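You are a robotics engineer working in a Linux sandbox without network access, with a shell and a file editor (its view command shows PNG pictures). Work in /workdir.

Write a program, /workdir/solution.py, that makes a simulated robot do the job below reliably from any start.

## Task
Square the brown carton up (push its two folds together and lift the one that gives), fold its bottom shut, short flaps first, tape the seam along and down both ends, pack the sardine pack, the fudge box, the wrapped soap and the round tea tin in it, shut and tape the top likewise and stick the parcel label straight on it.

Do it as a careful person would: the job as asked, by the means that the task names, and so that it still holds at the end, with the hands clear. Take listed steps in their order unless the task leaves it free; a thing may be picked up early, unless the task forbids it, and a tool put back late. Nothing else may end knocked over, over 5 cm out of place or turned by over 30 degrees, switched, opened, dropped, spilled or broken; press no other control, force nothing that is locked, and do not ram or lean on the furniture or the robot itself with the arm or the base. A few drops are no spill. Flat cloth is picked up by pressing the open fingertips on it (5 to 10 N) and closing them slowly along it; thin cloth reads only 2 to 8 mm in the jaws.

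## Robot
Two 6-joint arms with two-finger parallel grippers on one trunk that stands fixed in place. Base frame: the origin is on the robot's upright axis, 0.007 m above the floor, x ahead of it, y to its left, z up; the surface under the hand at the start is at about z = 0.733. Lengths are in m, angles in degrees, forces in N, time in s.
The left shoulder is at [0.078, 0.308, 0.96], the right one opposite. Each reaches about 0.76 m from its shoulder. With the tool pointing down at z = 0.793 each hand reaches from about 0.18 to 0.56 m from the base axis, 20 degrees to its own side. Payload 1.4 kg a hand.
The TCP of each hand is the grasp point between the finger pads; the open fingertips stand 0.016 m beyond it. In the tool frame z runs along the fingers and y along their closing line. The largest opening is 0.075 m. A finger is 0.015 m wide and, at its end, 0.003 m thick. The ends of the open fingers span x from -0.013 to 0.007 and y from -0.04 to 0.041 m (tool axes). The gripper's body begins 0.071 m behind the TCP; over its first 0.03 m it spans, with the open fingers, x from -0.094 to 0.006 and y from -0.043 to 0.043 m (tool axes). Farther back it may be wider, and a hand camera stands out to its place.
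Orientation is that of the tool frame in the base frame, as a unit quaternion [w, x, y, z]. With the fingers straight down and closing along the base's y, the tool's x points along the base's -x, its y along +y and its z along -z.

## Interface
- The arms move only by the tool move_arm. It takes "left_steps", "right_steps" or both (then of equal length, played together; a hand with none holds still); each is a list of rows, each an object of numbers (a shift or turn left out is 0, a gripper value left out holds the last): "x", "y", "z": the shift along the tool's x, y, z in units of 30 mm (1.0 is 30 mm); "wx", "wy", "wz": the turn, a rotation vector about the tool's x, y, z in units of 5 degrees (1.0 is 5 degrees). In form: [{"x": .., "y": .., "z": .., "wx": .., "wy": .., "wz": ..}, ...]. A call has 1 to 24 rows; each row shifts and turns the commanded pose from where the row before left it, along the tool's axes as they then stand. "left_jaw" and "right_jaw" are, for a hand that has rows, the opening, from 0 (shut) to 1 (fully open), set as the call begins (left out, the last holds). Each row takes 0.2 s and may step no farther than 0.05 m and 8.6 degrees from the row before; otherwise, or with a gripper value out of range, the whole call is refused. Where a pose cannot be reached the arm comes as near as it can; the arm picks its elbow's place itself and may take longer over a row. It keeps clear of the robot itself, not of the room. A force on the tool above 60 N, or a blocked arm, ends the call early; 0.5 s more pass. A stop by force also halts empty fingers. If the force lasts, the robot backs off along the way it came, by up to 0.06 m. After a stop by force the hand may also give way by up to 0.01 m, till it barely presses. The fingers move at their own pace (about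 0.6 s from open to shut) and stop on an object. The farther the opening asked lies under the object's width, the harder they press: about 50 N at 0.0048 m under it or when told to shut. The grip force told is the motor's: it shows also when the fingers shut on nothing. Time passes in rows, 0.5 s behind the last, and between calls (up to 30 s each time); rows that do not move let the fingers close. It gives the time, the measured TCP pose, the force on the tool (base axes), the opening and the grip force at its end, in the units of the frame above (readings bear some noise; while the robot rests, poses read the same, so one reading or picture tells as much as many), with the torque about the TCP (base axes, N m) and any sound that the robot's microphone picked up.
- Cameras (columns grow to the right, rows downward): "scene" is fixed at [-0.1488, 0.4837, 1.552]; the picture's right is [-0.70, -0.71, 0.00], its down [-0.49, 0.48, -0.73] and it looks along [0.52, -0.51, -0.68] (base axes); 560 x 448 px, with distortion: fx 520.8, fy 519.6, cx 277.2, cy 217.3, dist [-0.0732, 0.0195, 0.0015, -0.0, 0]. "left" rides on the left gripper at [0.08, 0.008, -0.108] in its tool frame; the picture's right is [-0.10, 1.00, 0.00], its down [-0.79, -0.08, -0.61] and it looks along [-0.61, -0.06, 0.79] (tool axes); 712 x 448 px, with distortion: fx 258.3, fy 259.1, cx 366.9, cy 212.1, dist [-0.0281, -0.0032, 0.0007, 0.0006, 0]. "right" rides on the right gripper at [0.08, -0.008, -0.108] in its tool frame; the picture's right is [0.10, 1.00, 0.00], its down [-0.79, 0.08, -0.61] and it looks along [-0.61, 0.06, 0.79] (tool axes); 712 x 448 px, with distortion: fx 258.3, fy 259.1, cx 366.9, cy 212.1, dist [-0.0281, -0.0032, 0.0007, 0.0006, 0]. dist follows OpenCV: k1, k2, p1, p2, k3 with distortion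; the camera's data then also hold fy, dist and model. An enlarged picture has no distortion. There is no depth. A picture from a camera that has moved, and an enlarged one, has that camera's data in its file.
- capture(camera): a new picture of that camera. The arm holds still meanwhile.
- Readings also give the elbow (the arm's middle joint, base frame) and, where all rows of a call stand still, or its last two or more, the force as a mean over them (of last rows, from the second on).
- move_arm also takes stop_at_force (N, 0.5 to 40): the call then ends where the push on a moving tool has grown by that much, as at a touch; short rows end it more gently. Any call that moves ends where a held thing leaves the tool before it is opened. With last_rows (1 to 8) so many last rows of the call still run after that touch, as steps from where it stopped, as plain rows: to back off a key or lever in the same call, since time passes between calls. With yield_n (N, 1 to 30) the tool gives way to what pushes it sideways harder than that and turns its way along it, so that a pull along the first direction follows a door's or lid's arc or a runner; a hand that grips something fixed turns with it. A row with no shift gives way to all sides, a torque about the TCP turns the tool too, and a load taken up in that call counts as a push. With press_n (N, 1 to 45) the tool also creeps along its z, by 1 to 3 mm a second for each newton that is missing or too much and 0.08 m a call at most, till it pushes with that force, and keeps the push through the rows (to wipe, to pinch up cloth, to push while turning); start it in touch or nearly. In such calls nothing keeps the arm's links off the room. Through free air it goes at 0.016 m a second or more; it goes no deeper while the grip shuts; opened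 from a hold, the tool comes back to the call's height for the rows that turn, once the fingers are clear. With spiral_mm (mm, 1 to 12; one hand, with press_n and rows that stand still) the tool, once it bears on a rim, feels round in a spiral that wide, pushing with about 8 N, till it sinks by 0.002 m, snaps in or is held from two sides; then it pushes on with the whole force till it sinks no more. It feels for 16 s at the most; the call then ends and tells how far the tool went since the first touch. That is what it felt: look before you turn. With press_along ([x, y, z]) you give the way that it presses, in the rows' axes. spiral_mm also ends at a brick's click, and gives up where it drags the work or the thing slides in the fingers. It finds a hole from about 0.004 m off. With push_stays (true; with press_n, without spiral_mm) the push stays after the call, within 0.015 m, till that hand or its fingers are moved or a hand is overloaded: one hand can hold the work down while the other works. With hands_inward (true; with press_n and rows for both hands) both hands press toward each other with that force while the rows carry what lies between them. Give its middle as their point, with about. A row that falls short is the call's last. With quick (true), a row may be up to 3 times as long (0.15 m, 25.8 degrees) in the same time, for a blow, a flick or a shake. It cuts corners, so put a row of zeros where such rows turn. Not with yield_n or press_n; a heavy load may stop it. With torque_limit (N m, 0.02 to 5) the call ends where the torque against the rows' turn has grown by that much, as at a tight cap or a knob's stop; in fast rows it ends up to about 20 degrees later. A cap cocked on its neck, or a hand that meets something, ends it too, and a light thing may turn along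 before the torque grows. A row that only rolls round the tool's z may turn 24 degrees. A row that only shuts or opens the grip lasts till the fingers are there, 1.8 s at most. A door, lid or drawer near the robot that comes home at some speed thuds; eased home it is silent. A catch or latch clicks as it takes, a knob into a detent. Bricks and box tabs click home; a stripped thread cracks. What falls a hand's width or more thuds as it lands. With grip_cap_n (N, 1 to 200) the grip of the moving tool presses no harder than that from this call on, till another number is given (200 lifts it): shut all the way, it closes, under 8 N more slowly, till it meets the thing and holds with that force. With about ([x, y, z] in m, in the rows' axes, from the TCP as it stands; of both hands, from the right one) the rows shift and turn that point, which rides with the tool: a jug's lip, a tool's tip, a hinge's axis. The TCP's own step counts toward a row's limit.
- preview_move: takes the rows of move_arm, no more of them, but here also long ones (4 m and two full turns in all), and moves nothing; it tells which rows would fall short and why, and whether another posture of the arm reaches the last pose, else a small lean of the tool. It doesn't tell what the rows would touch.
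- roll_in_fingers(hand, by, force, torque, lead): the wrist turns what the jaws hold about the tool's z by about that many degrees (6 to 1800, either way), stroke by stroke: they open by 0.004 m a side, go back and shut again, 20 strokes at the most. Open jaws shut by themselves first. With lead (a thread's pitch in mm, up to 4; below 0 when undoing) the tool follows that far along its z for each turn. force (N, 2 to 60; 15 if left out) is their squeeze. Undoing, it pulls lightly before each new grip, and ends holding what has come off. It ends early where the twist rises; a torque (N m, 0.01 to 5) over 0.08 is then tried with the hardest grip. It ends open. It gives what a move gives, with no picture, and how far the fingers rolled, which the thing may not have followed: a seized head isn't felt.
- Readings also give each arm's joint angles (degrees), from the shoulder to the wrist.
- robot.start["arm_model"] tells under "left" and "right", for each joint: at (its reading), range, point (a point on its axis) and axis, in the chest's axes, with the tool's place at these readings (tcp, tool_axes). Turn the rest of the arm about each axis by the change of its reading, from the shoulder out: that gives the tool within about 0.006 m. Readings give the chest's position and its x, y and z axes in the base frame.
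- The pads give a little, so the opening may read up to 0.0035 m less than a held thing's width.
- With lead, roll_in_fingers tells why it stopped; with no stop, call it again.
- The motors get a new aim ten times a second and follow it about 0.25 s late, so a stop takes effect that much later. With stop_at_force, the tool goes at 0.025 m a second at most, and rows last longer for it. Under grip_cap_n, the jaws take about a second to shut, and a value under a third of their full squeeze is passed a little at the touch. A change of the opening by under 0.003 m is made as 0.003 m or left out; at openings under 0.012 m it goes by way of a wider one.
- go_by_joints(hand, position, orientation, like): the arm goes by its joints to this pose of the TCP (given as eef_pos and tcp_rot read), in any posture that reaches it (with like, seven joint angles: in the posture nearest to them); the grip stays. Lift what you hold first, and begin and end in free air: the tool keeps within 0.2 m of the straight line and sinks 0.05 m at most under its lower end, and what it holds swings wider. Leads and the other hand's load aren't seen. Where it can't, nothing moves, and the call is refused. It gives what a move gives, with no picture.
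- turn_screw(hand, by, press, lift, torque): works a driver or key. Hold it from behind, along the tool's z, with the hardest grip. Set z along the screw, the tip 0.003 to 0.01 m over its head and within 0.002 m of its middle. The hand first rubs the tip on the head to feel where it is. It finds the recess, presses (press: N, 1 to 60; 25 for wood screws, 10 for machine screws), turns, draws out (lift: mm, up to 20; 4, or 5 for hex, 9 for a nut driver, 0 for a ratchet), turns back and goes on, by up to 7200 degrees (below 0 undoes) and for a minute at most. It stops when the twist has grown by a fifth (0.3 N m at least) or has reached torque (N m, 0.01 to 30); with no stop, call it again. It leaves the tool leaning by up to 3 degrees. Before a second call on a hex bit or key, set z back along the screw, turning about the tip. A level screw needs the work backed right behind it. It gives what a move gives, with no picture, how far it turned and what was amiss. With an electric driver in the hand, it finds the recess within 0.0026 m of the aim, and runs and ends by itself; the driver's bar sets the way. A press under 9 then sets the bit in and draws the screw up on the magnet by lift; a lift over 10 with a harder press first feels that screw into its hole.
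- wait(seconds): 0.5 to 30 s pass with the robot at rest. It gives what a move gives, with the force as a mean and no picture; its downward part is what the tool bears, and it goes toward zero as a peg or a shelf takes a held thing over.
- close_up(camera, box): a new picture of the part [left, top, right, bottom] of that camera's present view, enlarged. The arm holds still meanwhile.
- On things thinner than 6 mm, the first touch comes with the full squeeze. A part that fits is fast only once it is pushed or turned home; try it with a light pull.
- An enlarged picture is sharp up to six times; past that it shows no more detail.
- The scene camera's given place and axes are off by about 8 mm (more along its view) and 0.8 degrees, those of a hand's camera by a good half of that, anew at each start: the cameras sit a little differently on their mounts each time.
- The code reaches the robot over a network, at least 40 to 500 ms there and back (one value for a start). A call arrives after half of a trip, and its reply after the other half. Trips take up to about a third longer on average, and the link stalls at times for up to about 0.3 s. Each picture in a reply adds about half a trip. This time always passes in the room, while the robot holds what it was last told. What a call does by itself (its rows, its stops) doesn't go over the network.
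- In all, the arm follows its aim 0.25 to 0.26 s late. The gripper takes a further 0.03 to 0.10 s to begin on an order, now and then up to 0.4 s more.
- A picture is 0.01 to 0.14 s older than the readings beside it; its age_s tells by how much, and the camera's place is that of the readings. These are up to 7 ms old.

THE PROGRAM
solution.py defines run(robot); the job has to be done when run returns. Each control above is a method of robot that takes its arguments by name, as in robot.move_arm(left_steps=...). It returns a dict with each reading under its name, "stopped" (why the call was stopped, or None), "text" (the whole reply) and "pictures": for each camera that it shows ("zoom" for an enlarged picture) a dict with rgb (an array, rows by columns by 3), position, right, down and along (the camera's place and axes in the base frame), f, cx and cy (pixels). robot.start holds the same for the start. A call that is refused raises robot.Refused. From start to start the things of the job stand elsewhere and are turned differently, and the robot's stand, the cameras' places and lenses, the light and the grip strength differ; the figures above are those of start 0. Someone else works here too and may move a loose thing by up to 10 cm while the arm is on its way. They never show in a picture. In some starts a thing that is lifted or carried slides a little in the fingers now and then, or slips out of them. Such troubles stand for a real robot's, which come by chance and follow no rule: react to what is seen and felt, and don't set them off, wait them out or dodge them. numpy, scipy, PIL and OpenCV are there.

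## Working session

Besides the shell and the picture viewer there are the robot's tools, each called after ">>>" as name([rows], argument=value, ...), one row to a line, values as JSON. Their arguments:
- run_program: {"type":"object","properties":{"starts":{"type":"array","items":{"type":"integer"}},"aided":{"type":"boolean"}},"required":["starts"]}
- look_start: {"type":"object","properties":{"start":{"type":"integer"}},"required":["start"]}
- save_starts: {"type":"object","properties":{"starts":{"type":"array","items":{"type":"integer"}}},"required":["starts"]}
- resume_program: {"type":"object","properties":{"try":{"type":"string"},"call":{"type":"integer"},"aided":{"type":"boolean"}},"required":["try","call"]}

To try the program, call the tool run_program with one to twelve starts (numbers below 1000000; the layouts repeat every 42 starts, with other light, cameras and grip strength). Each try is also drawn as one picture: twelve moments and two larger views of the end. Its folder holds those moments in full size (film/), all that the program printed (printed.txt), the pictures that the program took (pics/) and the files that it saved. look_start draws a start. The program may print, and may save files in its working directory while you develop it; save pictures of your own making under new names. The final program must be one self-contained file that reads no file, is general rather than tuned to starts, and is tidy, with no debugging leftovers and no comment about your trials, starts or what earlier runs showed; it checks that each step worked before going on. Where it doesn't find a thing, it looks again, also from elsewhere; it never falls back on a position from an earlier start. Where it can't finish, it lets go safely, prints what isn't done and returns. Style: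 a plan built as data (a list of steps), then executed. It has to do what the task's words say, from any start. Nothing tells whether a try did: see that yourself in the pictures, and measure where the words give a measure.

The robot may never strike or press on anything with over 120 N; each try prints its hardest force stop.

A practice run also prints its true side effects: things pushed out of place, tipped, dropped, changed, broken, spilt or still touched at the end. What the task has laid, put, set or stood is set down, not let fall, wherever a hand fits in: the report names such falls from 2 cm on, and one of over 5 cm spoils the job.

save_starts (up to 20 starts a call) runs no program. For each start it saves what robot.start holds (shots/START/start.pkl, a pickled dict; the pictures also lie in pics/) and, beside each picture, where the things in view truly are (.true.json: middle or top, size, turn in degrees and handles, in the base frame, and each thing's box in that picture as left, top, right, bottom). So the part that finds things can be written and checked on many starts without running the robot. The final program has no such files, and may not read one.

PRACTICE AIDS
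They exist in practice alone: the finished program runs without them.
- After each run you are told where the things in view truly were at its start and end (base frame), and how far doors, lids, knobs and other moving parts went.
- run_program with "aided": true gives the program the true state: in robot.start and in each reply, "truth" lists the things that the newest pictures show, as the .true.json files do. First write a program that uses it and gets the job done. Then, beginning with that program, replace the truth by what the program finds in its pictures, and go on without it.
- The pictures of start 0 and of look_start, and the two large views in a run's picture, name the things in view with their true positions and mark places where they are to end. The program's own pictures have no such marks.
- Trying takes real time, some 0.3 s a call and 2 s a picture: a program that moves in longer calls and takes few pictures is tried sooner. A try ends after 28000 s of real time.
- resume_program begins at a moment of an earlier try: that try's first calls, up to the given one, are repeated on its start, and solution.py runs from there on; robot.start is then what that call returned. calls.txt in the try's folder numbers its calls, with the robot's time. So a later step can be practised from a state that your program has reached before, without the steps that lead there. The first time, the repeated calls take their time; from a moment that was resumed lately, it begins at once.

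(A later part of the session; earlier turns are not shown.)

```bash
cd /workdir; cat p/taper.py; cat p/handler.py
```

```text
from turner import *

# ---------------------------------------------------------------- taping

# The roller's way: along the seam and above it, the gun's backward lean, and the push along the seam and upward.
# It goes lightly round the edges, where a push would make it jump.
END = LENGTH / 2 + CARD / 2 + ROLLER
TAPE_WAY = np.array([(-END - 0.05, -0.03, 12, 0, 0), (-END - 0.004, -0.068, 12, 0, 0), (-END, -0.068, 12, 6.2, 0), (-END, -0.011, 12, 6.2, 0),
                     (-END, -0.013, 12, 1, 0), (-END + 0.002, 0.015, 14, 0.5, 0), (-0.107, ROLLER + 0.002, 16, 0.5, 0),
                     (-0.107, ROLLER, 16, 0.5, -6), (-0.116, ROLLER, 16, 0, -6), (0.01, ROLLER, 16, 0.7, -6),
                     (0.092, ROLLER, -25, 0.7, -6), (0.114, ROLLER, -30, 0, -6), (0.114, ROLLER, -30, 0, -1), (END + 0.002, 0.012, -40, 0, 0),
                     (END + 0.002, -0.016, -45, 0, 0), (END, -0.016, -45, -5.4, 0), (END, -0.068, -45, -5.4, 0), (END + 0.004, -0.068, -45, 0, 0),
                     (END + 0.045, -0.066, -31, 0, 0)])

# The way's stretches: from which row to which, and how often the tape is heard to pay out if it sticks all along: one way, and to and fro.
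UP_WALL, OVER_EDGE, FIRST_HALF = (0, 3, 3, 3), (3, 8, 0, 0), (8, 9, 6, 11)
SECOND_HALF, DOWN_WALL, CUT = (9, 11, 5, 9), (11, 16, 3, 3), (16, 18, 0, 0)
HANDOVER = SECOND_HALF[0]

# The left hand holds first on both long flaps, then beside the seam; steeply and with both pads, else it slides or digs in.
# The jaws' opening; and the choices for the far fingertip's place along and across the seam, and the hand's heading, tilt and roll.
FIRST_HOLD = OPEN, grid((0.065, 0.08), [-OPEN / 2], [0], range(0, 37, 4), [180])
SECOND_HOLD = 0.055, grid((0.06, 0.08, 0.1), [-0.074], range(50, 91, 5), (31, 35, 39), [0])


def gun_poses(S, way):
    return S @ pose(way[:, :1] * X + way[:, 1:2] * Z, rot(Y, -way[:, 2]) @ axes(Y, -Z))


def gun_grips(for_taping):
    """Tool poses on the gun's handle, and what each costs. For taping, the hand's camera has to be over the roll."""
    tilt, ahead = (grid(range(14, 30, 3), [1]) if for_taping else grid(range(-5, 36, 5), (1, -1))).T
    return pose(-0.004 * Z, rot(Y, -tilt) @ axes(-Z, ahead[:, None] * X)), ((tilt - 20) / (9 if for_taping else 40)) ** 2


class Taper(Turner):
    """Tapes a seam with the gun in the right hand, while the left one holds the carton."""

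    def gun_places(self, steps):
        """Level frames for the gun, shifted and turned about its roll from where it belongs, and what each costs for lack of room."""
        gun = self.home["tape gun"]
        roll = apply(gun.pose, ROLL)
        places = pose(roll + steps * [1, 1, 0], rot(Z, steps[:, 2])) @ pose(-roll)
        return places @ gun.pose @ GUN_HOLD, self.crowding(places, shape("tape gun", gun), self.solids("tape gun"), 0.03, 0.03)

    def take_gun(self):
        """Take the gun in a grip that reaches all along the seam. If the wrist cannot do so where it lies, lay it more handily first."""
        grips, prefer = gun_grips(True)
        stages = [Stage(gun @ GUN_HOLD @ grips @ turn(Y, slid), 0, ()) for gun in gun_poses(seam_frame(self.carton), TAPE_WAY) for slid in (-3, 3)]
        prefer = prefer + np.minimum(2 * self.rate("right", stages, stay=0), DOABLE)
        errand = Errand("tape gun", grips, prefer - prefer.min())
        if self.pick_plan("right", errand)[0] > FAIR:
            steps = grid(np.arange(-0.12, 0.05, 0.02), np.arange(0, 0.13, 0.02), range(-10, 51, 10))
            goals, costs = self.gun_places(steps)
            costs += self.rate("right", [Stage(goals @ grips[prefer.argmin()], OPEN, self.solids("tape gun"))], stay=0) + np.linalg.norm(steps / [0.15, 0.15, 90], axis=1)
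            best = np.argsort(costs)[:20]
            aside = Errand("tape gun", *gun_grips(False), goals[best], costs[best] - costs.min())
            self.put(self.take(aside, ["right"]), aside)
        self.take(errand, ["right"])

    def return_gun(self, attempt):
        """Lay the gun back where it belongs; by way of another grip, if the wrist cannot do so with this one."""
        steps = grid(np.arange(-0.12, 0.05, 0.01), np.arange(-0.02, 0.13, 0.01), range(-15, 51, 5))
        goals, costs = self.gun_places(steps)
        amiss = np.linalg.norm(steps / [0.028, 0.028, 17], axis=1)
        near = Errand("tape gun", *gun_grips(False), goals, costs - costs.min() + np.minimum(amiss, 1) ** 2 + 2 * (amiss > 1) + 0.1 * amiss)
        if self.load["right"].name:
            self.check_held("right")
            self.put("right", near)
            self.close_look("right", "tape gun")
        for again in (True, False):
            far, turned = gap(*(gun.pose @ pose(GUN_MIDDLE) for gun in (self.things["tape gun"], self.home["tape gun"])))
            log("   gun is off by", mm(far), turned)  #D
            if far < 0.035 and turned < 21:
                return
            if again:
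                home = near._replace(goals=goals[amiss < 1], costs=amiss[amiss < 1] ** 2)
                self.put(self.take(home, ["right"]), home)
                self.close_look("right", "tape gun")
        raise Failed("the tape gun is not back in its place")

    def hold_for(self, S, moments, opening, choices):
        """The left hand's best way to press on the shut carton while the gun passes."""
        along, _, head, tilt, roll = choices.T
        turns, solids = rot(Z, -head) @ rot(Y, 180 + tilt) @ rot(Z, roll), self.solids("carton", "tape gun")
        poses = S @ tip_at(choices[:, :3] * [1, 1, 0] + opening / 2 * np.abs(turns[:, :, 1]) * [-1, 1, 0], turns)
        stages = [Stage(P, opening, solids + gun, other=q) for P, some in ((pose(0.075 * Z) @ poses, moments[:1]), (poses, moments)) for gun, q in some]
        return self.choose("left", stages, ((tilt - 25) / 30) ** 2 + 10 * (along - along.min()))

    def tape_plan(self, carton, grip):
        """The right hand's way with the gun, and the left hand's two holds."""
        S, held = seam_frame(carton), balls_round(shape("tape gun", Thing(pose())), grip)
        guns = gun_poses(S, TAPE_WAY)
        way = self.choose("right", [Stage(gun @ grip, 0.022, self.solids("carton", "tape gun"), held=held) for gun in guns], stay=0)
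        bulk = [solid._replace(half=np.add(solid.half, 0.012 * bool(solid.colour))) for solid in shape("tape gun", Thing(pose()))]
        passing = [(moved(gun, bulk), q) for gun, q in zip(guns, self.arms["right"].inverse(way.poses)[0])][HANDOVER:]
        return way, self.hold_for(S, passing[:1], *FIRST_HOLD), self.hold_for(S, passing, *SECOND_HOLD)

    def set_for_taping(self, attempt):
        """Set the carton so that the gun gets all along its seam. If the gun is in the hand already, it is put back for this only at need."""
        def cost(carton, grip=GUN_HOLD @ gun_grips(True)[0][2]):
            return max(0, np.dot([choice.cost for choice in self.tape_plan(carton, grip)], [3, 1, 1]) - 3.5)

        if self.load["right"].name:
            if cost(self.watch(free=["left"]), inv(self.load["right"].thing.pose)) < 2 * FAIR:
                return
            self.return_gun(0)
        self.set_handy(attempt, TAPING, further_cost=cost)

    def roll(self, S, way):
        """Run the roller through these rows of its way. Where it presses, it follows the card as that yields, and is held back if it runs ahead."""
        grip, plane = inv(self.load["right"].thing.pose), S[:3, :3:2]
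        for start, goal in zip(way, way[1:]):
            for step in np.linspace(start, goal, int(np.linalg.norm((goal - start)[:2]) / 0.017) + 2)[1:]:
                gun, push, inward = gun_poses(S, step[None])[0], plane @ step[3:], plane @ np.sign(np.trunc(step[3:] / 3))
                sunk = np.clip((self.point("right") - gun[:3, 3]) @ inward, -0.006, 0.014) if self.push["right"] @ inward > 3 else 0.006
                onward = plane @ np.sign(np.trunc((goal - start)[:2] / 0.01)) * inward.any()
                gun = pose(sunk * inward + 0.8 * min(0, self.lag("right") @ onward) * onward) @ gun
                heard = len(self.sounds)  #D
                self.creep({"right": gun @ grip}, 0.004, 2, 4, {"right": unit(push)}, speed=0.04, push={"right": push})
                log("     roll", mm(step[:2]), mm(apply(inv(S), self.point("right"))), (self.effort("right") @ S[:3, :3]).round(), self.sounds[heard:].replace("heard: ", ""))  #D
                if self.opening("right") < 0.012:
                    raise Failed("the tape gun slipped out of the jaws")
                if inward.any() and np.linalg.norm(self.lag("right")) > 0.022:
                    raise Failed("the tape gun's roller left its way")

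    def lay_tape(self, S, *stretches):
        """Roll along stretches, and to and fro over each, more firmly, if too little tape paid out. Gives whether it stuck all along."""
        stuck = True
        for first, last, once, twice in stretches:
            way = TAPE_WAY[first:last + 1]
            self.roll(S, way)
            log("   rips", self.sounds.count("rip"), "of", once)  #D
            if self.sounds.count("rip") < once:
                firm, self.sounds = way[np.abs(way[:, 3:] - way[-1, 3:]).max(1) < 1] * [1, 1, 1, 1.25, 1.4], ""
                back = np.where(np.abs(firm[:, 3:4]) < 1, [1, 1, 1, -1, 1], 1) * firm
                self.roll(S, [*back[::-1], *firm])
                log("   again", self.sounds.count("rip"))  #D
                stuck &= self.sounds.count("rip") >= twice
            self.sounds = ""
        return stuck

    def tape(self, attempt, end):
        """Press the long flaps shut, and lay tape up one end of the carton, along the seam and down the other end."""
        self.shut.discard(end)
        if not self.load["right"].name:
            self.take_gun()
        for _ in range(2):
            way, first, second = self.tape_plan(self.watch(free=["left"]), inv(self.load["right"].thing.pose))
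            log("   tape", why(way, first, second))  #D
            self.come_to([way, first], (None, OPEN))
            self.check_held("right")
        self.move({"left": pose(0.035 * Z) @ first.poses[1]}, 0.05)
        self.creep({"left": first.poses[1]}, 0.005, 2, loose={"left": Z}, speed=GENTLY, push={"left": -20 * Z})
        carton = self.watch(bent(self.carton, {(wall, end): 90 for wall in WALLS}), free=())
        if flap_angles(carton, LONG, end).min() < 78:
            raise Failed("the long flaps did not go down")
        S, self.things["carton"] = seam_frame(carton), bent(carton, {(wall, end): 90 for wall in WALLS})
        self.shut.add(end)
        self.load["right"] = self.load["right"]._replace(point=self.load["right"].thing.pose[:3, 3])
        self.sounds = ""
        stuck = self.lay_tape(S, UP_WALL, OVER_EDGE, FIRST_HALF)
        self.ease(*SIDES, right=-6 * Z)
        self.move({"left": first.poses[0]}, 0.05)
        second = self.tape_plan(self.watch(free=()), inv(self.load["right"].thing.pose))[2]
        log("   second", why(second))  #D
        self.come_to([second], SECOND_HOLD[:1])
        self.move({"left": pose(0.03 * Z) @ second.poses[1]})
        self.creep({"left": second.poses[1]}, 0.004, 2, loose={"left": Z}, speed=0.035)
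        self.move({"left": second.poses[1]}, rest=3, push={"left": (0.7 * len(self.packed) - 20) * Z})
        S = seam_frame(self.watch(free=()))
        stuck &= self.lay_tape(S, SECOND_HALF, DOWN_WALL, CUT)
        self.load["right"] = self.load["right"]._replace(point=TIP)
        self.lift_off("left")
        log("   lifted off", mm(self.lag("left")), self.effort("left").round())  #D
        self.lookout("left", S[:3, 3], 0.5, 0.45)
        if not stuck:
            raise Failed("the tape did not stick all along")
from survey import *

# ---------------------------------------------------------------- keeping track of the things, picking and placing

FAIR, DOABLE = 3.0, 9.0
GUN_WEIGHT = 5.0


def ground(T, table):
    """The level frame on the table under a pose, with x along its heading."""
    return pose([*T[:2, 3], table], rot(Z, heading(T[:3, 0])))


def lying(carton):
    return bool(abs(carton.pose[2, 2]) < 0.7)


def resting(carton, table):
    """The carton, let down or raised till it touches the table."""
    return carton._replace(pose=pose((table - corners(shape("carton", carton))[:, 2].min()) * Z) @ carton.pose)


def astray(name, one, other):
    """How far a thing in one state sticks out of where it is in the other."""
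    first, second = (shape(name, thing) for thing in (one, other))
    points = np.concatenate([corners([s]) if s.sides == 4 else apply(s.pose, np.r_[np.eye(3), -np.eye(3)] * s.half) for s in first])
    return np.min([distance(points, solid) for solid in second], 0).max()


def cheapest_of(first_costs, plan, most=120):
    """Make plans in the order of their first costs for as long as that may pay. Gives the least sum of costs and its plan."""
    best = np.inf, None
    for n in np.argsort(first_costs)[:most]:
        if first_costs[n] + 0.5 < best[0]:
            cost, made = plan(n)
            best = cheapest([best, (first_costs[n] + cost, made)])
    return best


class Handler(Surveyor):
    """Keeps track of the things, which may be moved meanwhile, and of what the hands hold."""

    def __init__(self, robot):
        super().__init__(robot)
        self.shut, self.packed = set(), {}

    @property
    def carton(self):
        return self.things["carton"]

    def find_near(self, name, views):
        """The best sighting of a loose thing where it was, or else round about."""
        thing, blockers = self.things[name], self.blockers(name)
        seen = refit(name, views, thing, blockers, form=np.full(len(thing.form), 0.02))
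        if seen.score < 0.45:
            area = np.repeat(thing.pose[:2, 3], 2) + [-0.16, 0.16, -0.16, 0.16]
            ways = [way._replace(form=thing.form) for way in stances(name, self.table)]
            seen = max(seen, search(name, views, ways, area, blockers, lift=0.003, form=np.full(len(thing.form), 0.02)), key=lambda s: s.score + 0.08 * (s is seen))
        return seen

    def review(self):
        """Look over the bench, and note which of the loose things have been moved."""
        names = (self.things.keys() & self.home.keys()) - {"carton", "leaflet", *self.packed}
        views = self.look() if names else []
        for name in names:
            seen = self.find_near(name, views)
            if seen.score > 0.45 and astray(name, seen.thing, self.things[name]) > 0.012:
                peek("seen", self, name, views, seen)  #D
                self.things[name] = seen.thing

    def hold(self, side, name, thing, grip):
        """From now on the thing, given in the tool's frame, rides with the hand."""
        self.things.pop(name, None)
        weight, middle = (GUN_WEIGHT, apply(thing.pose, GUN_MIDDLE)) if name == "tape gun" else (0.8 * (name in GOODS), TIP)
        self.load[side] = Load(balls_round(shape(name, thing), pose()), weight, middle, TIP, name, thing, grip)

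    def check_held(self, side):
        """See that the hand still has its thing, and how that sits in the jaws by now."""
        load, hand = self.load[side], self.hand(side)
        if self.opening(side) < 0.012:
            raise Failed(f"the {load.name} slipped out of the jaws")

        def slid(v, frame=hand):
            return load.thing._replace(pose=frame @ nudge(v) @ load.thing.pose)

        views = self.look(around=corners(shape(load.name, slid(np.zeros(6)))))
        result = fit(views, lambda v: shape(load.name, slid(v)), np.zeros(6), [0.006, 0.002, 0.006, 0.02, 0.15, 0.02], self.blockers(load.name), 0.006)
        peek("fit", load.name, views, result.eyes, shape(load.name, slid(result.values)), result.match)  #D
        log("   held", load.name, result.match, result.count, mm(result.values[:3]), np.degrees(result.values[3:]).round(), peek("held", load.name, slid(result.values)))  #D
        if result.match > 0.4:
            self.hold(side, load.name, slid(result.values, pose()), load.grip @ inv(nudge(result.values)))

    def unload(self, side):
        load = self.load[side]
        if load.name:
            self.things[load.name] = load.thing._replace(pose=self.hand(side) @ load.thing.pose)
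        self.load[side] = Load()

    def release(self, side, opening):
        """Let go, and open wider if the thing has turned and is wedged in the jaws."""
        self.unload(side)
        self.ease(side)
        for wider in (0, 0.007, 0.014):
            self.grip(side, opening + wider)
            log("   released", mm(self.opening(side)), self.reply[side + "_gripper_force"]) if wider or self.reply[side + "_gripper_force"] > 0.8 else None  #D
            if self.reply[side + "_gripper_force"] < 1.5:
                break

    def make_way(self, choice, solids=()):
        """Take the other hand away if it is near where this one is to go, or where these solids will be."""
        other, Q = OTHER[choice.side], self.arms[choice.side].inverse(choice.poses)[0]
        passed = np.vstack([self.arms[choice.side].balls(Q, HAND_ENDS)[0].reshape(-1, 3), *[corners([solid]) for solid in solids]])
        if self.nearness(other, self.joints(other), passed) < 0.2:
            self.lookout(other, choice.poses[-1][:3, 3], 0.5, 0.42, passed)

    def fit_carton(self, views, guess, play):
        """Fit the carton, and try other angles for each flap that doesn't show clearly where it should."""
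        options = dict(blockers=self.blockers("carton"), lift=0.002, tilt=1.0)
        seen = refit("carton", views, guess, form=play, **options)
        for n, hinge in enumerate(HINGES[1:], 1):
            if play[n] > 5 and seen.fit.proof[3 + n] < 28 and seen.score > SEEN:
                others = [refit("carton", views, bent(seen.thing, {hinge: a}), shift=0.003, twist=1, form=np.where(np.arange(9) == n, 15, 2),
                                spans=(20, 8, 4), **options) for a in range(0, 97, 24)]
                seen = max([seen] + others, key=lambda s: s.fit.proof.sum() + 7 * (s is seen))
        return seen

    def watch(self, *guesses, free=SIDES):
        """Look at the carton, and take the best fit from these guesses of its state. The free hands may move to see more."""
        guesses = guesses or [self.carton]
        middle = guesses[0].pose[:3, 3]
        plays = [0.2 if end in self.shut else 4 * 2 ** (up * guesses[0].pose[2, 2]) for end, up in ENDS.items()]
        play = np.r_[1 if self.shut else 8, np.repeat(plays, 4)]
        for attempt in range(3):
            for side in free if attempt else ():
                self.lookout(side, middle, 0.3 + 0.12 * attempt, 0.3 - 0.1 * attempt)
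            views = self.look(around=None if attempt else middle + 1.2 * (corners(shape("carton", guesses[0])) - middle))
            found = [self.fit_carton(views, guess, play) for guess in guesses]
            for guess in guesses if max(seen.score for seen in found) < 0.55 else ():
                way = guess._replace(pose=inv(ground(guess.pose, 0)) @ guess.pose)
                yaws = heading(guess.pose[:3, 0]) + np.arange(-80, 81, 10)
                for place in likely_places(views, shape("carton", way), np.repeat(middle[:2], 2) + [-0.2, 0.2, -0.2, 0.2], yaws, 3):
                    found.append(self.fit_carton(views, way._replace(pose=place @ way.pose), play))
            seen = max(found, key=lambda s: s.score + 0.03 * (s is found[0]))
            peek("seen", self, "carton", views, seen)  #D
            if seen.score > 0.5 - 0.05 * attempt:
                self.things["carton"] = seen.thing
                return seen.thing
        raise Failed("the carton is not as it should be")

    def find_carton(self):
        """Find the carton, on whichever face it has come to rest and however far it is open."""
        stiff = flap_angles(self.carton, SHORT, "bottom").min() > 60
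        ways = grid([90], (0, 90, 180, 270)) if stiff else grid((2, 25, 50, 75, 100), (90, 180))
        guesses = [bent(self.carton, {"corner": corner})._replace(pose=ground(self.carton.pose, 0) @ turn(X, roll)) for corner, roll in ways]
        return self.watch(*[resting(guess, self.table) for guess in [self.carton] + guesses])

    def check_still(self, carton, within=0.012):
        """With the hands about to touch it: see that the carton is where it was."""
        far, turned = gap(self.watch(carton, free=()).pose, carton.pose)
        if far > within or turned > 5:
            raise Failed("the carton was moved")

    def step_back(self, *sides):
        for side in sides or SIDES:
            self.lookout(side, self.carton.pose[:3, 3])

    def crowding(self, places, solids, others, room, overhang):
        """What it costs to move solids by each of these poses: for nearness to the others and to the rim of the free table."""
        balls = balls_round(solids, pose())
        centres = carry(places, balls)
        near = np.min([(distance(centres, solid) - balls[:, 3]).min(-1) for solid in others], 0)
        outward = unit(np.roll(self.free, -1, 0) - self.free)[:, ::-1] * [1, -1]
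        beyond = (centres[..., :2] @ outward.T - (outward * self.free).sum(1)).max((-1, -2))
        return 6 * np.maximum(0, 1 - near / room) ** 2 + 20 * (near < 0) + 5 * (near < room / 4) + (np.maximum(0, beyond) / overhang) ** 2

    def come_to(self, choices, openings=(0.0, 0.0), most=DOABLE):
        """Take each hand through free air to the first pose of its choice, and settle it there."""
        for choice in choices:
            if choice.cost > most:
                raise Failed(f"the {choice.side} hand lacks reach or room")
        for choice, opening in zip(choices, openings):
            self.go(choice.side, choice.poses[0], opening)
        self.creep({choice.side: choice.poses[0] for choice in choices}, tries=2)
```

```bash
cd /workdir; cat g.sh; W=230 ./g.sh 096 2 100 350 | head -90
```

```text
#!/bin/bash
# g.sh RUN START FROM TO : compact log lines of calls FROM..TO
awk -v a=$3 -v b=$4 '$1>=a && $1<=b' /workdir/runs/$1_start$2/log.txt | sed 's/ top \[-*[01] -*[01] -*[01] -*[01]\]//; s/ bot \[-*[01] -*[01] -*[01] -*[01]\]//; s/ pitch -*[01]\b//; s/-0\b\([^.]\)/0\1/g; s/   */ /g; s/ roll 0//; s/ roll -*180//; s/ bot \[90 90 90 90\]//; s/ pack\b//; s/ box\b//; s/wrapped //; s/tea //; s/ \[\(-*[01] \)\{8\}-*[01]\]//; s/seen carton/see/' | cut -c1-${W:-190}
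103 see 0.85/0.85 361 [298 -275 89] yaw 74 roll 90 c 2 bot [0 -1 0 2] ERR [-1 -1 2] 0.1 [0 0 0 0 0 0 -1 0 2]
103 opening cost 3.89
103 nudge [6.14] -2.52 right 0.126 [341 -190] 74.1
108 table felt (([4 -4 2] [0 0 -2]))
109 push -1 [1 -2 0] [0 0 0]
110 push -1 [0 6 0] [0 1 -1]
111 push -1 [2 9 0] [1 1 -1]
112 push -2 [2 5 0] [1 1 0]
113 push -2 [2 5 1] [1 1 0]
114 push -2 [1 3 1] [0 1 1]
120 see 0.88/0.88 388 [342 -194 89] yaw 72 roll 90 c 2 top [0 0 0 2] bot [-1 -1 0 2] ERR [-2 0 2] 0.1 [0 0 0 0 2 -1 -1 0 2]
120 opening cost 1.42
120 STEP 2 lay_handy | sim 213 wall 230 cpu 32
126 see 0.87/0.87 384 [341 -194 89] yaw 72 roll 90 c 2 top [0 0 0 2] bot [-1 0 0 2] ERR [-2 0 2] 0.1 [0 0 0 0 2 -1 0 0 2]
126 folds ((l 0.1) (r 1))
133 see 0.83/0.83 188 [341 -194 89] yaw 72 roll 90 c 2 top [0 0 2 2] bot [-1 1 2 2] ERR [-2 1 1] 0.2 [0 0 0 2 2 -1 1 2 2]
135 table felt (([0 -4 4] [0 0 -3]) ([2 3 4] [0 0 -3]))
145 (2 11.9 409 (([104 -10 3] [-4 -13 -4]) ([-305 3 2] [4 11 0]))) TRUE [340 -206 87] yaw 71 roll 90 c 2
146 (3 17 409 (([102 -9 4] [-5 -17 -4]) ([-302 4 27] [6 15 -2]))) TRUE [340 -207 87] yaw 71 roll 90 c 10
147 (4 15 404 (([103 -10 3] [-4 -14 -4]) ([-297 3 49] [3 12 -1]))) TRUE [340 -206 88] yaw 71 roll 90 c 17 bot [0 2 -1 0]
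148 (5 10 402 (([106 -10 5] [-2 -9 -5]) ([-292 3 70] [2 8 4]))) TRUE [339 -204 93] yaw 71 roll 89 c 10
149 (6 7.14 327 (([87 -3 -1] [0 1 -1]) ([-218 13 134] [1 0 -1]))) TRUE [329 -229 87] yaw 74 roll 90 c 2
150 (7 5 305 (([89 -4 0] [1 3 -1]) ([-186 6 147] [0 0 0]))) TRUE [329 -229 87] yaw 74 roll 90 c 2
151 (8 1.97 267 (([93 -5 0] [1 3 0]) ([-146 5 134] [1 1 -1]))) TRUE [329 -229 87] yaw 74 roll 90 c 2
152 (9 1.5 240 (([93 -5 0] [1 3 0]) ([-115 4 133] [0 0 0]))) TRUE [329 -229 87] yaw 74 roll 90 c 2
161 see 0.81/0.81 240 [328 -224 88] yaw 74 roll 90 c 3 top [0 -1 0 3] ERR [-1 5 1] 0.1 [1 0 -1 0 2 0 -2 0 -1]
161 FAILED open_up the carton did not open (open_up:350 break_open:232)
164 at failure TRUE [329 -229 87] yaw 74 roll 90 c 2
175 see 0.84/0.84 361 [329 -228 89] yaw 74 roll 90 c 2 bot [0 0 0 2] ERR [-1 1 2] 0
181 see 0.84/0.84 340 [329 -228 89] yaw 74 roll 90 c 2 bot [0 0 0 3] ERR [-1 0 1] -0.1 [0 0 -1 0 0 1 0 0 2]
181 opening cost 1.81
181 STEP 2 lay_handy | sim 305 wall 309 cpu 40
187 see 0.85/0.85 343 [329 -228 88] yaw 74 roll 90 c 2 bot [0 0 0 4] ERR [-1 0 1] -0.1 [0 0 -1 0 0 1 0 0 3]
187 folds ((l 0.1) (r 1.2))
193 see 0.80/0.80 188 [326 -226 90] yaw 74 roll 90 c 2 bot [-1 0 0 3] ERR [-3 3 2] 0.3 [0 -1 -1 0 1 0 0 0 2]
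195 table felt (([2 -6 4] [0 -1 -3]) ([2 2 1] [0 1 -4]))
206 (2 14 402 (([103 -11 3] [-4 -15 -4]) ([-298 -7 3] [4 13 1]))) TRUE [325 -240 87] yaw 74 roll 90 c 2
207 strain left:(94 18) right:(112 28) 3
207 (3 20 402 (([99 -11 4] [-5 -19 -3]) ([-297 -6 30] [6 19 -3]))) TRUE [323 -242 87] yaw 75 roll 90 c 11
208 (4 15 399 (([101 -11 3] [-4 -14 -3]) ([-292 -8 56] [3 13 -1]))) TRUE [323 -240 91] yaw 75 roll 89 c 16 bot [-1 0 -3 1]
209 (5 10 400 (([104 -11 1] [-2 -9 -4]) ([-288 -8 82] [3 10 2]))) TRUE [312 -226 106] yaw 76 roll 80 pitch -5 c 11 bot [-8 0 -6 1]
210 (6 7.14 326 (([96 -8 1] [0 -2 -1]) ([-208 2 137] [0 0 0]))) TRUE [319 -253 89] yaw 78 roll 90 c 2
211 (7 5 307 (([98 -9 1] [0 0 -2]) ([-176 -3 154] [0 0 -1]))) TRUE [319 -253 89] yaw 78 roll 90 c 2
212 (8 1.97 268 (([98 -9 1] [0 1 0]) ([-138 -5 139] [1 0 -2]))) TRUE [319 -253 89] yaw 78 roll 90 c 2
213 (9 1.5 243 (([98 -9 1] [0 1 0]) ([-111 -6 136] [1 1 -1]))) TRUE [319 -253 89] yaw 78 roll 90 c 2
222 see 0.82/0.82 231 [318 -249 88] yaw 78 roll 90 c 3 ERR [-2 3 1] 0.2
222 FAILED open_up the carton did not open (open_up:350 break_open:232)
225 at failure TRUE [320 -252 87] yaw 78 roll 90 c 2
236 see 0.85/0.85 391 [318 -251 89] yaw 78 roll 90 c 2 bot [0 -1 0 3] ERR [-1 0 2] 0.1 [0 1 0 0 0 0 -1 0 2]
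242 see 0.84/0.84 371 [318 -252 88] yaw 78 roll 90 c 2 bot [0 -1 0 4] ERR [-1 0 1] 0.1 [0 1 0 0 0 0 -1 0 3]
242 opening cost 3.86
242 nudge [4.03] -0.835 right 0.0782 [342 -196] 78.3
247 table felt (([3 -1 2] [0 0 -2]))
248 push -1 [1 -2 0] [0 0 0]
249 push -1 [1 5 0] [0 1 -1]
250 push -1 [1 5 0] [1 1 -1]
251 push -1 [1 6 0] [0 1 -1]
252 push -1 [1 4 1] [0 1 0]
253 push -1 [1 6 1] [0 1 0]
259 see 0.84/0.84 376 [342 -200 89] yaw 77 roll 90 c 2 bot [0 0 0 5] ERR [-1 0 1] -0.1 [0 1 0 0 0 0 0 0 5]
259 opening cost 1.58
259 STEP 2 lay_handy | sim 433 wall 420 cpu 49
265 see 0.84/0.84 359 [342 -200 89] yaw 77 roll 90 c 2 bot [-1 0 0 7] ERR [0 0 1] -0.2 [0 1 0 0 -1 -1 0 0 7]
265 folds ((l 0.1) (r 1.3))
273 see 0.82/0.82 200 [341 -198 89] yaw 77 roll 90 c 2 bot [-3 1 0 7] ERR [-1 2 2] 0.2 [0 -1 -1 0 0 -3 1 0 7]
275 table felt (([2 -4 4] [0 -1 -3]) ([2 2 2] [1 1 -4]))
283 strain left:(85 15) right:(104 26) 4
283 (2 16.1 404 (([102 -16 3] [-4 -17 -3]) ([-298 12 3] [4 15 0]))) TRUE [341 -213 87] yaw 76 roll 90 c 2
284 strain left:(109 21) right:(120 30) 3
284 (3 23 403 (([100 -16 4] [-6 -22 -3]) ([-294 14 30] [6 21 -4]))) TRUE [342 -213 87] yaw 75 roll 90 c 11
285 (4 15 401 (([103 -16 2] [-3 -14 -3]) ([-292 11 57] [3 12 -1]))) TRUE [342 -212 90] yaw 76 roll 89 c 17 bot [0 4 -3 0]
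286 (5 10 400 (([106 -16 2] [-2 -10 -4]) ([-286 12 80] [3 10 3]))) TRUE [332 -198 105] yaw 77 roll 81 pitch -5 c 13 bot [-7 8 -7 0]
287 (6 7.14 328 (([98 -14 2] [0 -2 -1]) ([-208 21 135] [0 0 0]))) TRUE [339 -224 92] yaw 79 roll 90 pitch 2 c 2
288 (7 5 308 (([100 -15 1] [0 -1 -1]) ([-175 14 153] [-1 0 0]))) TRUE [339 -224 91] yaw 79 roll 90 pitch 2 c 2
289 (8 1.97 271 (([103 -15 1] [0 -1 -1]) ([-140 14 135] [0 0 0]))) TRUE [340 -221 87] yaw 79 roll 90 c 2
290 (9 1.5 246 (([102 -15 1] [0 -1 -1]) ([-111 12 133] [0 -1 1]))) TRUE [340 -221 87] yaw 79 roll 90 c 2
299 see 0.82/0.82 234 [338 -219 88] yaw 79 roll 90 c 3 bot [-1 0 0 4] ERR [-2 3 1] 0.1 [1 1 0 0 0 0 0 0 4]
299 FAILED open_up the carton did not open (open_up:350 break_open:232)
302 at failure TRUE [340 -221 87] yaw 79 roll 90 c 2
313 see 0.85/0.85 365 [339 -221 89] yaw 79 roll 90 c 2 bot [0 0 0 4] ERR [-1 0 2] -0.1 [0 1 0 0 0 0 -1 0 4]
319 see 0.86/0.86 371 [339 -221 89] yaw 79 roll 90 c 2 bot [0 -1 0 4] ERR [-1 0 1] -0.2 [0 1 0 0 -1 0 -1 0 4]
319 opening cost 2.07
319 STEP 2 lay_handy | sim 518 wall 500 cpu 56
325 see 0.86/0.86 371 [339 -221 88] yaw 79 roll 90 c 2 bot [0 -1 0 5] ERR [-1 0 1] -0.1 [0 1 0 0 0 0 -1 0 4]
325 folds ((l 0.1) (r 1.2))
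331 see 0.76/0.76 230 [338 -218 89] yaw 79 roll 90 c 2 bot [-1 -1 1 4] ERR [-1 3 2] 0.1 [0 -1 -1 0 0 -1 -1 1 4]
333 table felt (([1 -5 3] [0 -1 -3]) ([2 1 2] [0 0 -4]))
344 strain left:(84 17) right:(113 28) 4
344 (2 18.2 401 (([102 -7 3] [-4 -19 -3]) ([-295 12 4] [4 17 1]))) TRUE [339 -232 87] yaw 79 roll 90 c 2
345 strain left:(112 24) right:(137 35) 3
```

```bash
cd /workdir; for s in 2 3 10 11 13 15 17 18 1 0; do echo "== $s"; grep -E "^ *[0-9]+ +\([2-9],? " runs/096_start$s/log.txt | tail -8 | head -6 | sed 's/ top .*//; s/TRUE.*roll/roll/' | cut -c1-130; done
```

```text
== 2
344     (2 18.2 401 (([102 -7 3] [-4 -19 -3]) ([-295 12 4] [4 17 1]))) roll 90 pitch 0 c 2
345     (3 26 402 (([99 -6 4] [-6 -25 -2]) ([-292 13 31] [6 24 -4]))) roll 90 pitch 0 c 11
346     (4 15 398 (([103 -6 1] [-3 -14 -3]) ([-290 11 58] [3 13 -2]))) roll 89 pitch -1 c 17
347     (5 10 389 (([105 -7 1] [-2 -9 -3]) ([-276 8 92] [1 8 1]))) roll 87 pitch 0 c 30
348     (6 7.14 345 (([106 -7 0] [-1 -6 -3]) ([-218 15 133] [1 3 -1]))) roll 90 pitch 0 c 59
349     (7 5 323 (([106 -7 -1] [-1 -3 -3]) ([-184 12 152] [1 2 -2]))) roll 91 pitch 0 c 72
== 3
155     (2 11.9 407 (([111 6 5] [-3 -13 -4]) ([-296 30 7] [3 11 0]))) roll 90 pitch 0 c 2
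156     (3 17 406 (([108 5 7] [-5 -17 -3]) ([-294 30 31] [5 15 -2]))) roll 90 pitch 0 c 10
157     (4 15 403 (([108 4 7] [-4 -14 -3]) ([-289 29 58] [3 13 -1]))) roll 90 pitch -1 c 17
158     (5 10 392 (([111 4 5] [-2 -9 -4]) ([-273 27 95] [2 8 0]))) roll 90 pitch 0 c 32
159     (6 7.14 354 (([113 3 3] [-1 -5 -3]) ([-218 37 136] [2 3 -2]))) roll 90 pitch -1 c 57
160     (7 5 326 (([114 3 3] [-1 -3 -4]) ([-181 33 154] [1 2 -1]))) roll 90 pitch -1 c 72
== 10
206     (2 11.9 411 (([112 23 5] [1 -13 -3]) ([-298 9 5] [0 11 -0]))) roll 90 pitch 0 c 2
207     (3 17 409 (([111 23 6] [1 -17 -3]) ([-294 13 26] [-0 17 -2]))) roll 90 pitch 0 c 8
208     (4 15 406 (([113 23 5] [1 -14 -3]) ([-288 14 59] [1 14 -4]))) roll 90 pitch 0 c 20
209     (5 10 390 (([115 23 3] [1 -9 -4]) ([-267 18 93] [1 8 -3]))) roll 90 pitch 0 c 36
210     (6 7.14 352 (([117 23 2] [2 -6 -4]) ([-219 16 127] [-1 3 -0]))) roll 90 pitch 0 c 57
211     (7 5 327 (([117 23 2] [1 -3 -4]) ([-183 14 147] [1 2 -1]))) roll 90 pitch -1 c 71
== 11
78     (2 11.9 405 (([110 11 2] [1 -13 -3]) ([-295 25 6] [-1 11 -0]))) roll 90 pitch 0 c 2
79     (3 17 405 (([108 10 3] [1 -17 -3]) ([-292 28 27] [-2 16 -2]))) roll 90 pitch 0 c 8
80     (4 15 401 (([110 11 2] [1 -15 -3]) ([-285 31 57] [-2 13 -3]))) roll 90 pitch 0 c 19
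81     (5 10 392 (([112 11 1] [1 -9 -4]) ([-270 29 93] [-1 8 -3]))) roll 90 pitch 0 c 32
82     (6 7.14 348 (([113 11 0] [1 -6 -4]) ([-218 33 122] [-1 2 1]))) roll 90 pitch -1 c 57
83     (7 5 322 (([114 10 0] [1 -4 -4]) ([-181 34 142] [-0 1 1]))) roll 90 pitch -1 c 71
== 13
120     (2 11.9 402 (([105 22 7] [-2 -13 -4]) ([-297 11 6] [2 11 -1]))) roll 90 pitch 0 c 2
121     (3 17 401 (([104 23 7] [-3 -17 -3]) ([-294 10 31] [2 15 -2]))) roll 90 pitch 0 c 10
122     (4 15 398 (([105 22 5] [-2 -14 -3]) ([-287 16 58] [2 13 -3]))) roll 90 pitch 0 c 20
123     (5 10 383 (([107 21 5] [-1 -9 -4]) ([-267 17 95] [1 8 -2]))) roll 90 pitch 0 c 36
124     (6 7.14 342 (([109 20 4] [-0 -5 -4]) ([-217 26 128] [1 2 -0]))) roll 91 pitch 0 c 59
125     (7 5 319 (([110 20 4] [-0 -3 -4]) ([-184 21 145] [1 2 -0]))) roll 91 pitch 0 c 72
== 15
99     (2 11.9 400 (([103 -11 2] [1 -13 -3]) ([-296 9 6] [-1 11 -1]))) roll 90 pitch 0 c 2
100     (3 17 399 (([102 -11 2] [1 -18 -3]) ([-293 13 19] [-2 16 -1]))) roll 90 pitch 0 c 6
101     (4 15 398 (([103 -13 2] [1 -15 -3]) ([-288 19 50] [-0 14 -3]))) roll 90 pitch 0 c 17
102     (5 10 390 (([105 -14 1] [1 -9 -4]) ([-275 19 86] [0 9 -3]))) roll 90 pitch 0 c 30
103     (6 7.14 371 (([107 -15 -0] [1 -6 -4]) ([-240 16 132] [0 7 -5]))) roll 90 pitch 0 c 50
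104     (7 5 315 (([108 -15 -0] [0 -4 -4]) ([-181 23 136] [-0 1 1]))) roll 90 pitch -1 c 73
== 17
118     (2 11.9 404 (([113 27 7] [0 -11 -3]) ([-292 10 5] [-0 10 -0]))) roll 90 pitch 1 c 2
119     (3 17 403 (([112 28 5] [0 -16 -2]) ([-287 13 29] [-0 15 -2]))) roll 90 pitch 0 c 10
120     (4 15 399 (([114 27 4] [0 -13 -2]) ([-280 12 60] [-1 12 -2]))) roll 90 pitch 0 c 20
121     (5 10 388 (([116 27 3] [0 -8 -3]) ([-264 12 95] [-0 7 -2]))) roll 90 pitch 0 c 34
122     (6 7.14 352 (([118 27 1] [0 -4 -2]) ([-216 12 131] [-1 2 0]))) roll 90 pitch -1 c 55
123     (7 5 328 (([121 25 0] [0 -2 -3]) ([-179 14 150] [-0 1 -1]))) roll 90 pitch -1 c 70
== 18
165     (2 11.9 408 (([106 18 9] [1 -14 -5]) ([-301 11 4] [0 12 -1]))) roll 90 pitch 0 c 2
166     (3 17 409 (([105 18 10] [1 -18 -5]) ([-299 10 27] [-0 17 -2]))) roll 90 pitch 0 c 9
167     (4 15 404 (([106 18 8] [1 -15 -5]) ([-293 11 56] [-0 14 -2]))) roll 90 pitch 0 c 19
168     (5 10 381 (([108 18 7] [1 -9 -4]) ([-266 15 94] [-0 7 -1]))) roll 90 pitch 0 c 39
169     (6 7.14 338 (([107 22 5] [-0 -3 -1]) ([-214 18 132] [-0 2 -1]))) roll 90 pitch -3 c 59
170     (7 5 321 (([109 19 5] [0 -2 -3]) ([-183 11 150] [-0 2 -1]))) roll 90 pitch -4 c 70
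== 1
131     (2 11.9 404 (([107 2 9] [-5 -13 -3]) ([-297 23 8] [4 9 1]))) roll 90 pitch 0 c 2
132     (3 17 402 (([102 3 10] [-7 -16 -3]) ([-296 22 32] [6 14 -1]))) roll 90 pitch 0 c 10
133     (4 15 398 (([103 1 9] [-7 -12 -2]) ([-289 20 66] [5 12 -3]))) roll 90 pitch 0 c 21
134     (5 10 387 (([106 -0 8] [-4 -8 -3]) ([-272 22 100] [3 7 -2]))) roll 90 pitch 0 c 34
135     (6 7.14 364 (([108 -1 8] [-2 -4 -3]) ([-234 20 141] [3 6 -5]))) roll 90 pitch 0 c 54
136     (7 5 336 (([109 -1 7] [-1 -3 -3]) ([-189 19 166] [3 4 -7]))) roll 90 pitch 1 c 72
== 0
150     (2 11.9 410 (([115 6 6] [1 -15 -5]) ([-295 -5 4] [0 12 -1]))) roll 90 pitch 0 c 2
151     (3 17 407 (([111 7 7] [1 -18 -4]) ([-291 -4 30] [-0 17 -3]))) roll 90 pitch 0 c 10
152     (4 15 405 (([113 7 5] [1 -15 -4]) ([-286 -4 59] [-0 14 -4]))) roll 90 pitch 0 c 20
153     (5 10 394 (([115 7 4] [1 -9 -4]) ([-268 -4 96] [0 10 -4]))) roll 90 pitch 0 c 35
154     (6 7.14 347 (([116 8 2] [0 -5 -4]) ([-213 2 129] [-0 3 -0]))) roll 90 pitch -1 c 58
155     (7 5 325 (([117 7 2] [0 -3 -4]) ([-179 0 149] [1 3 -2]))) roll 90 pitch -2 c 71
```

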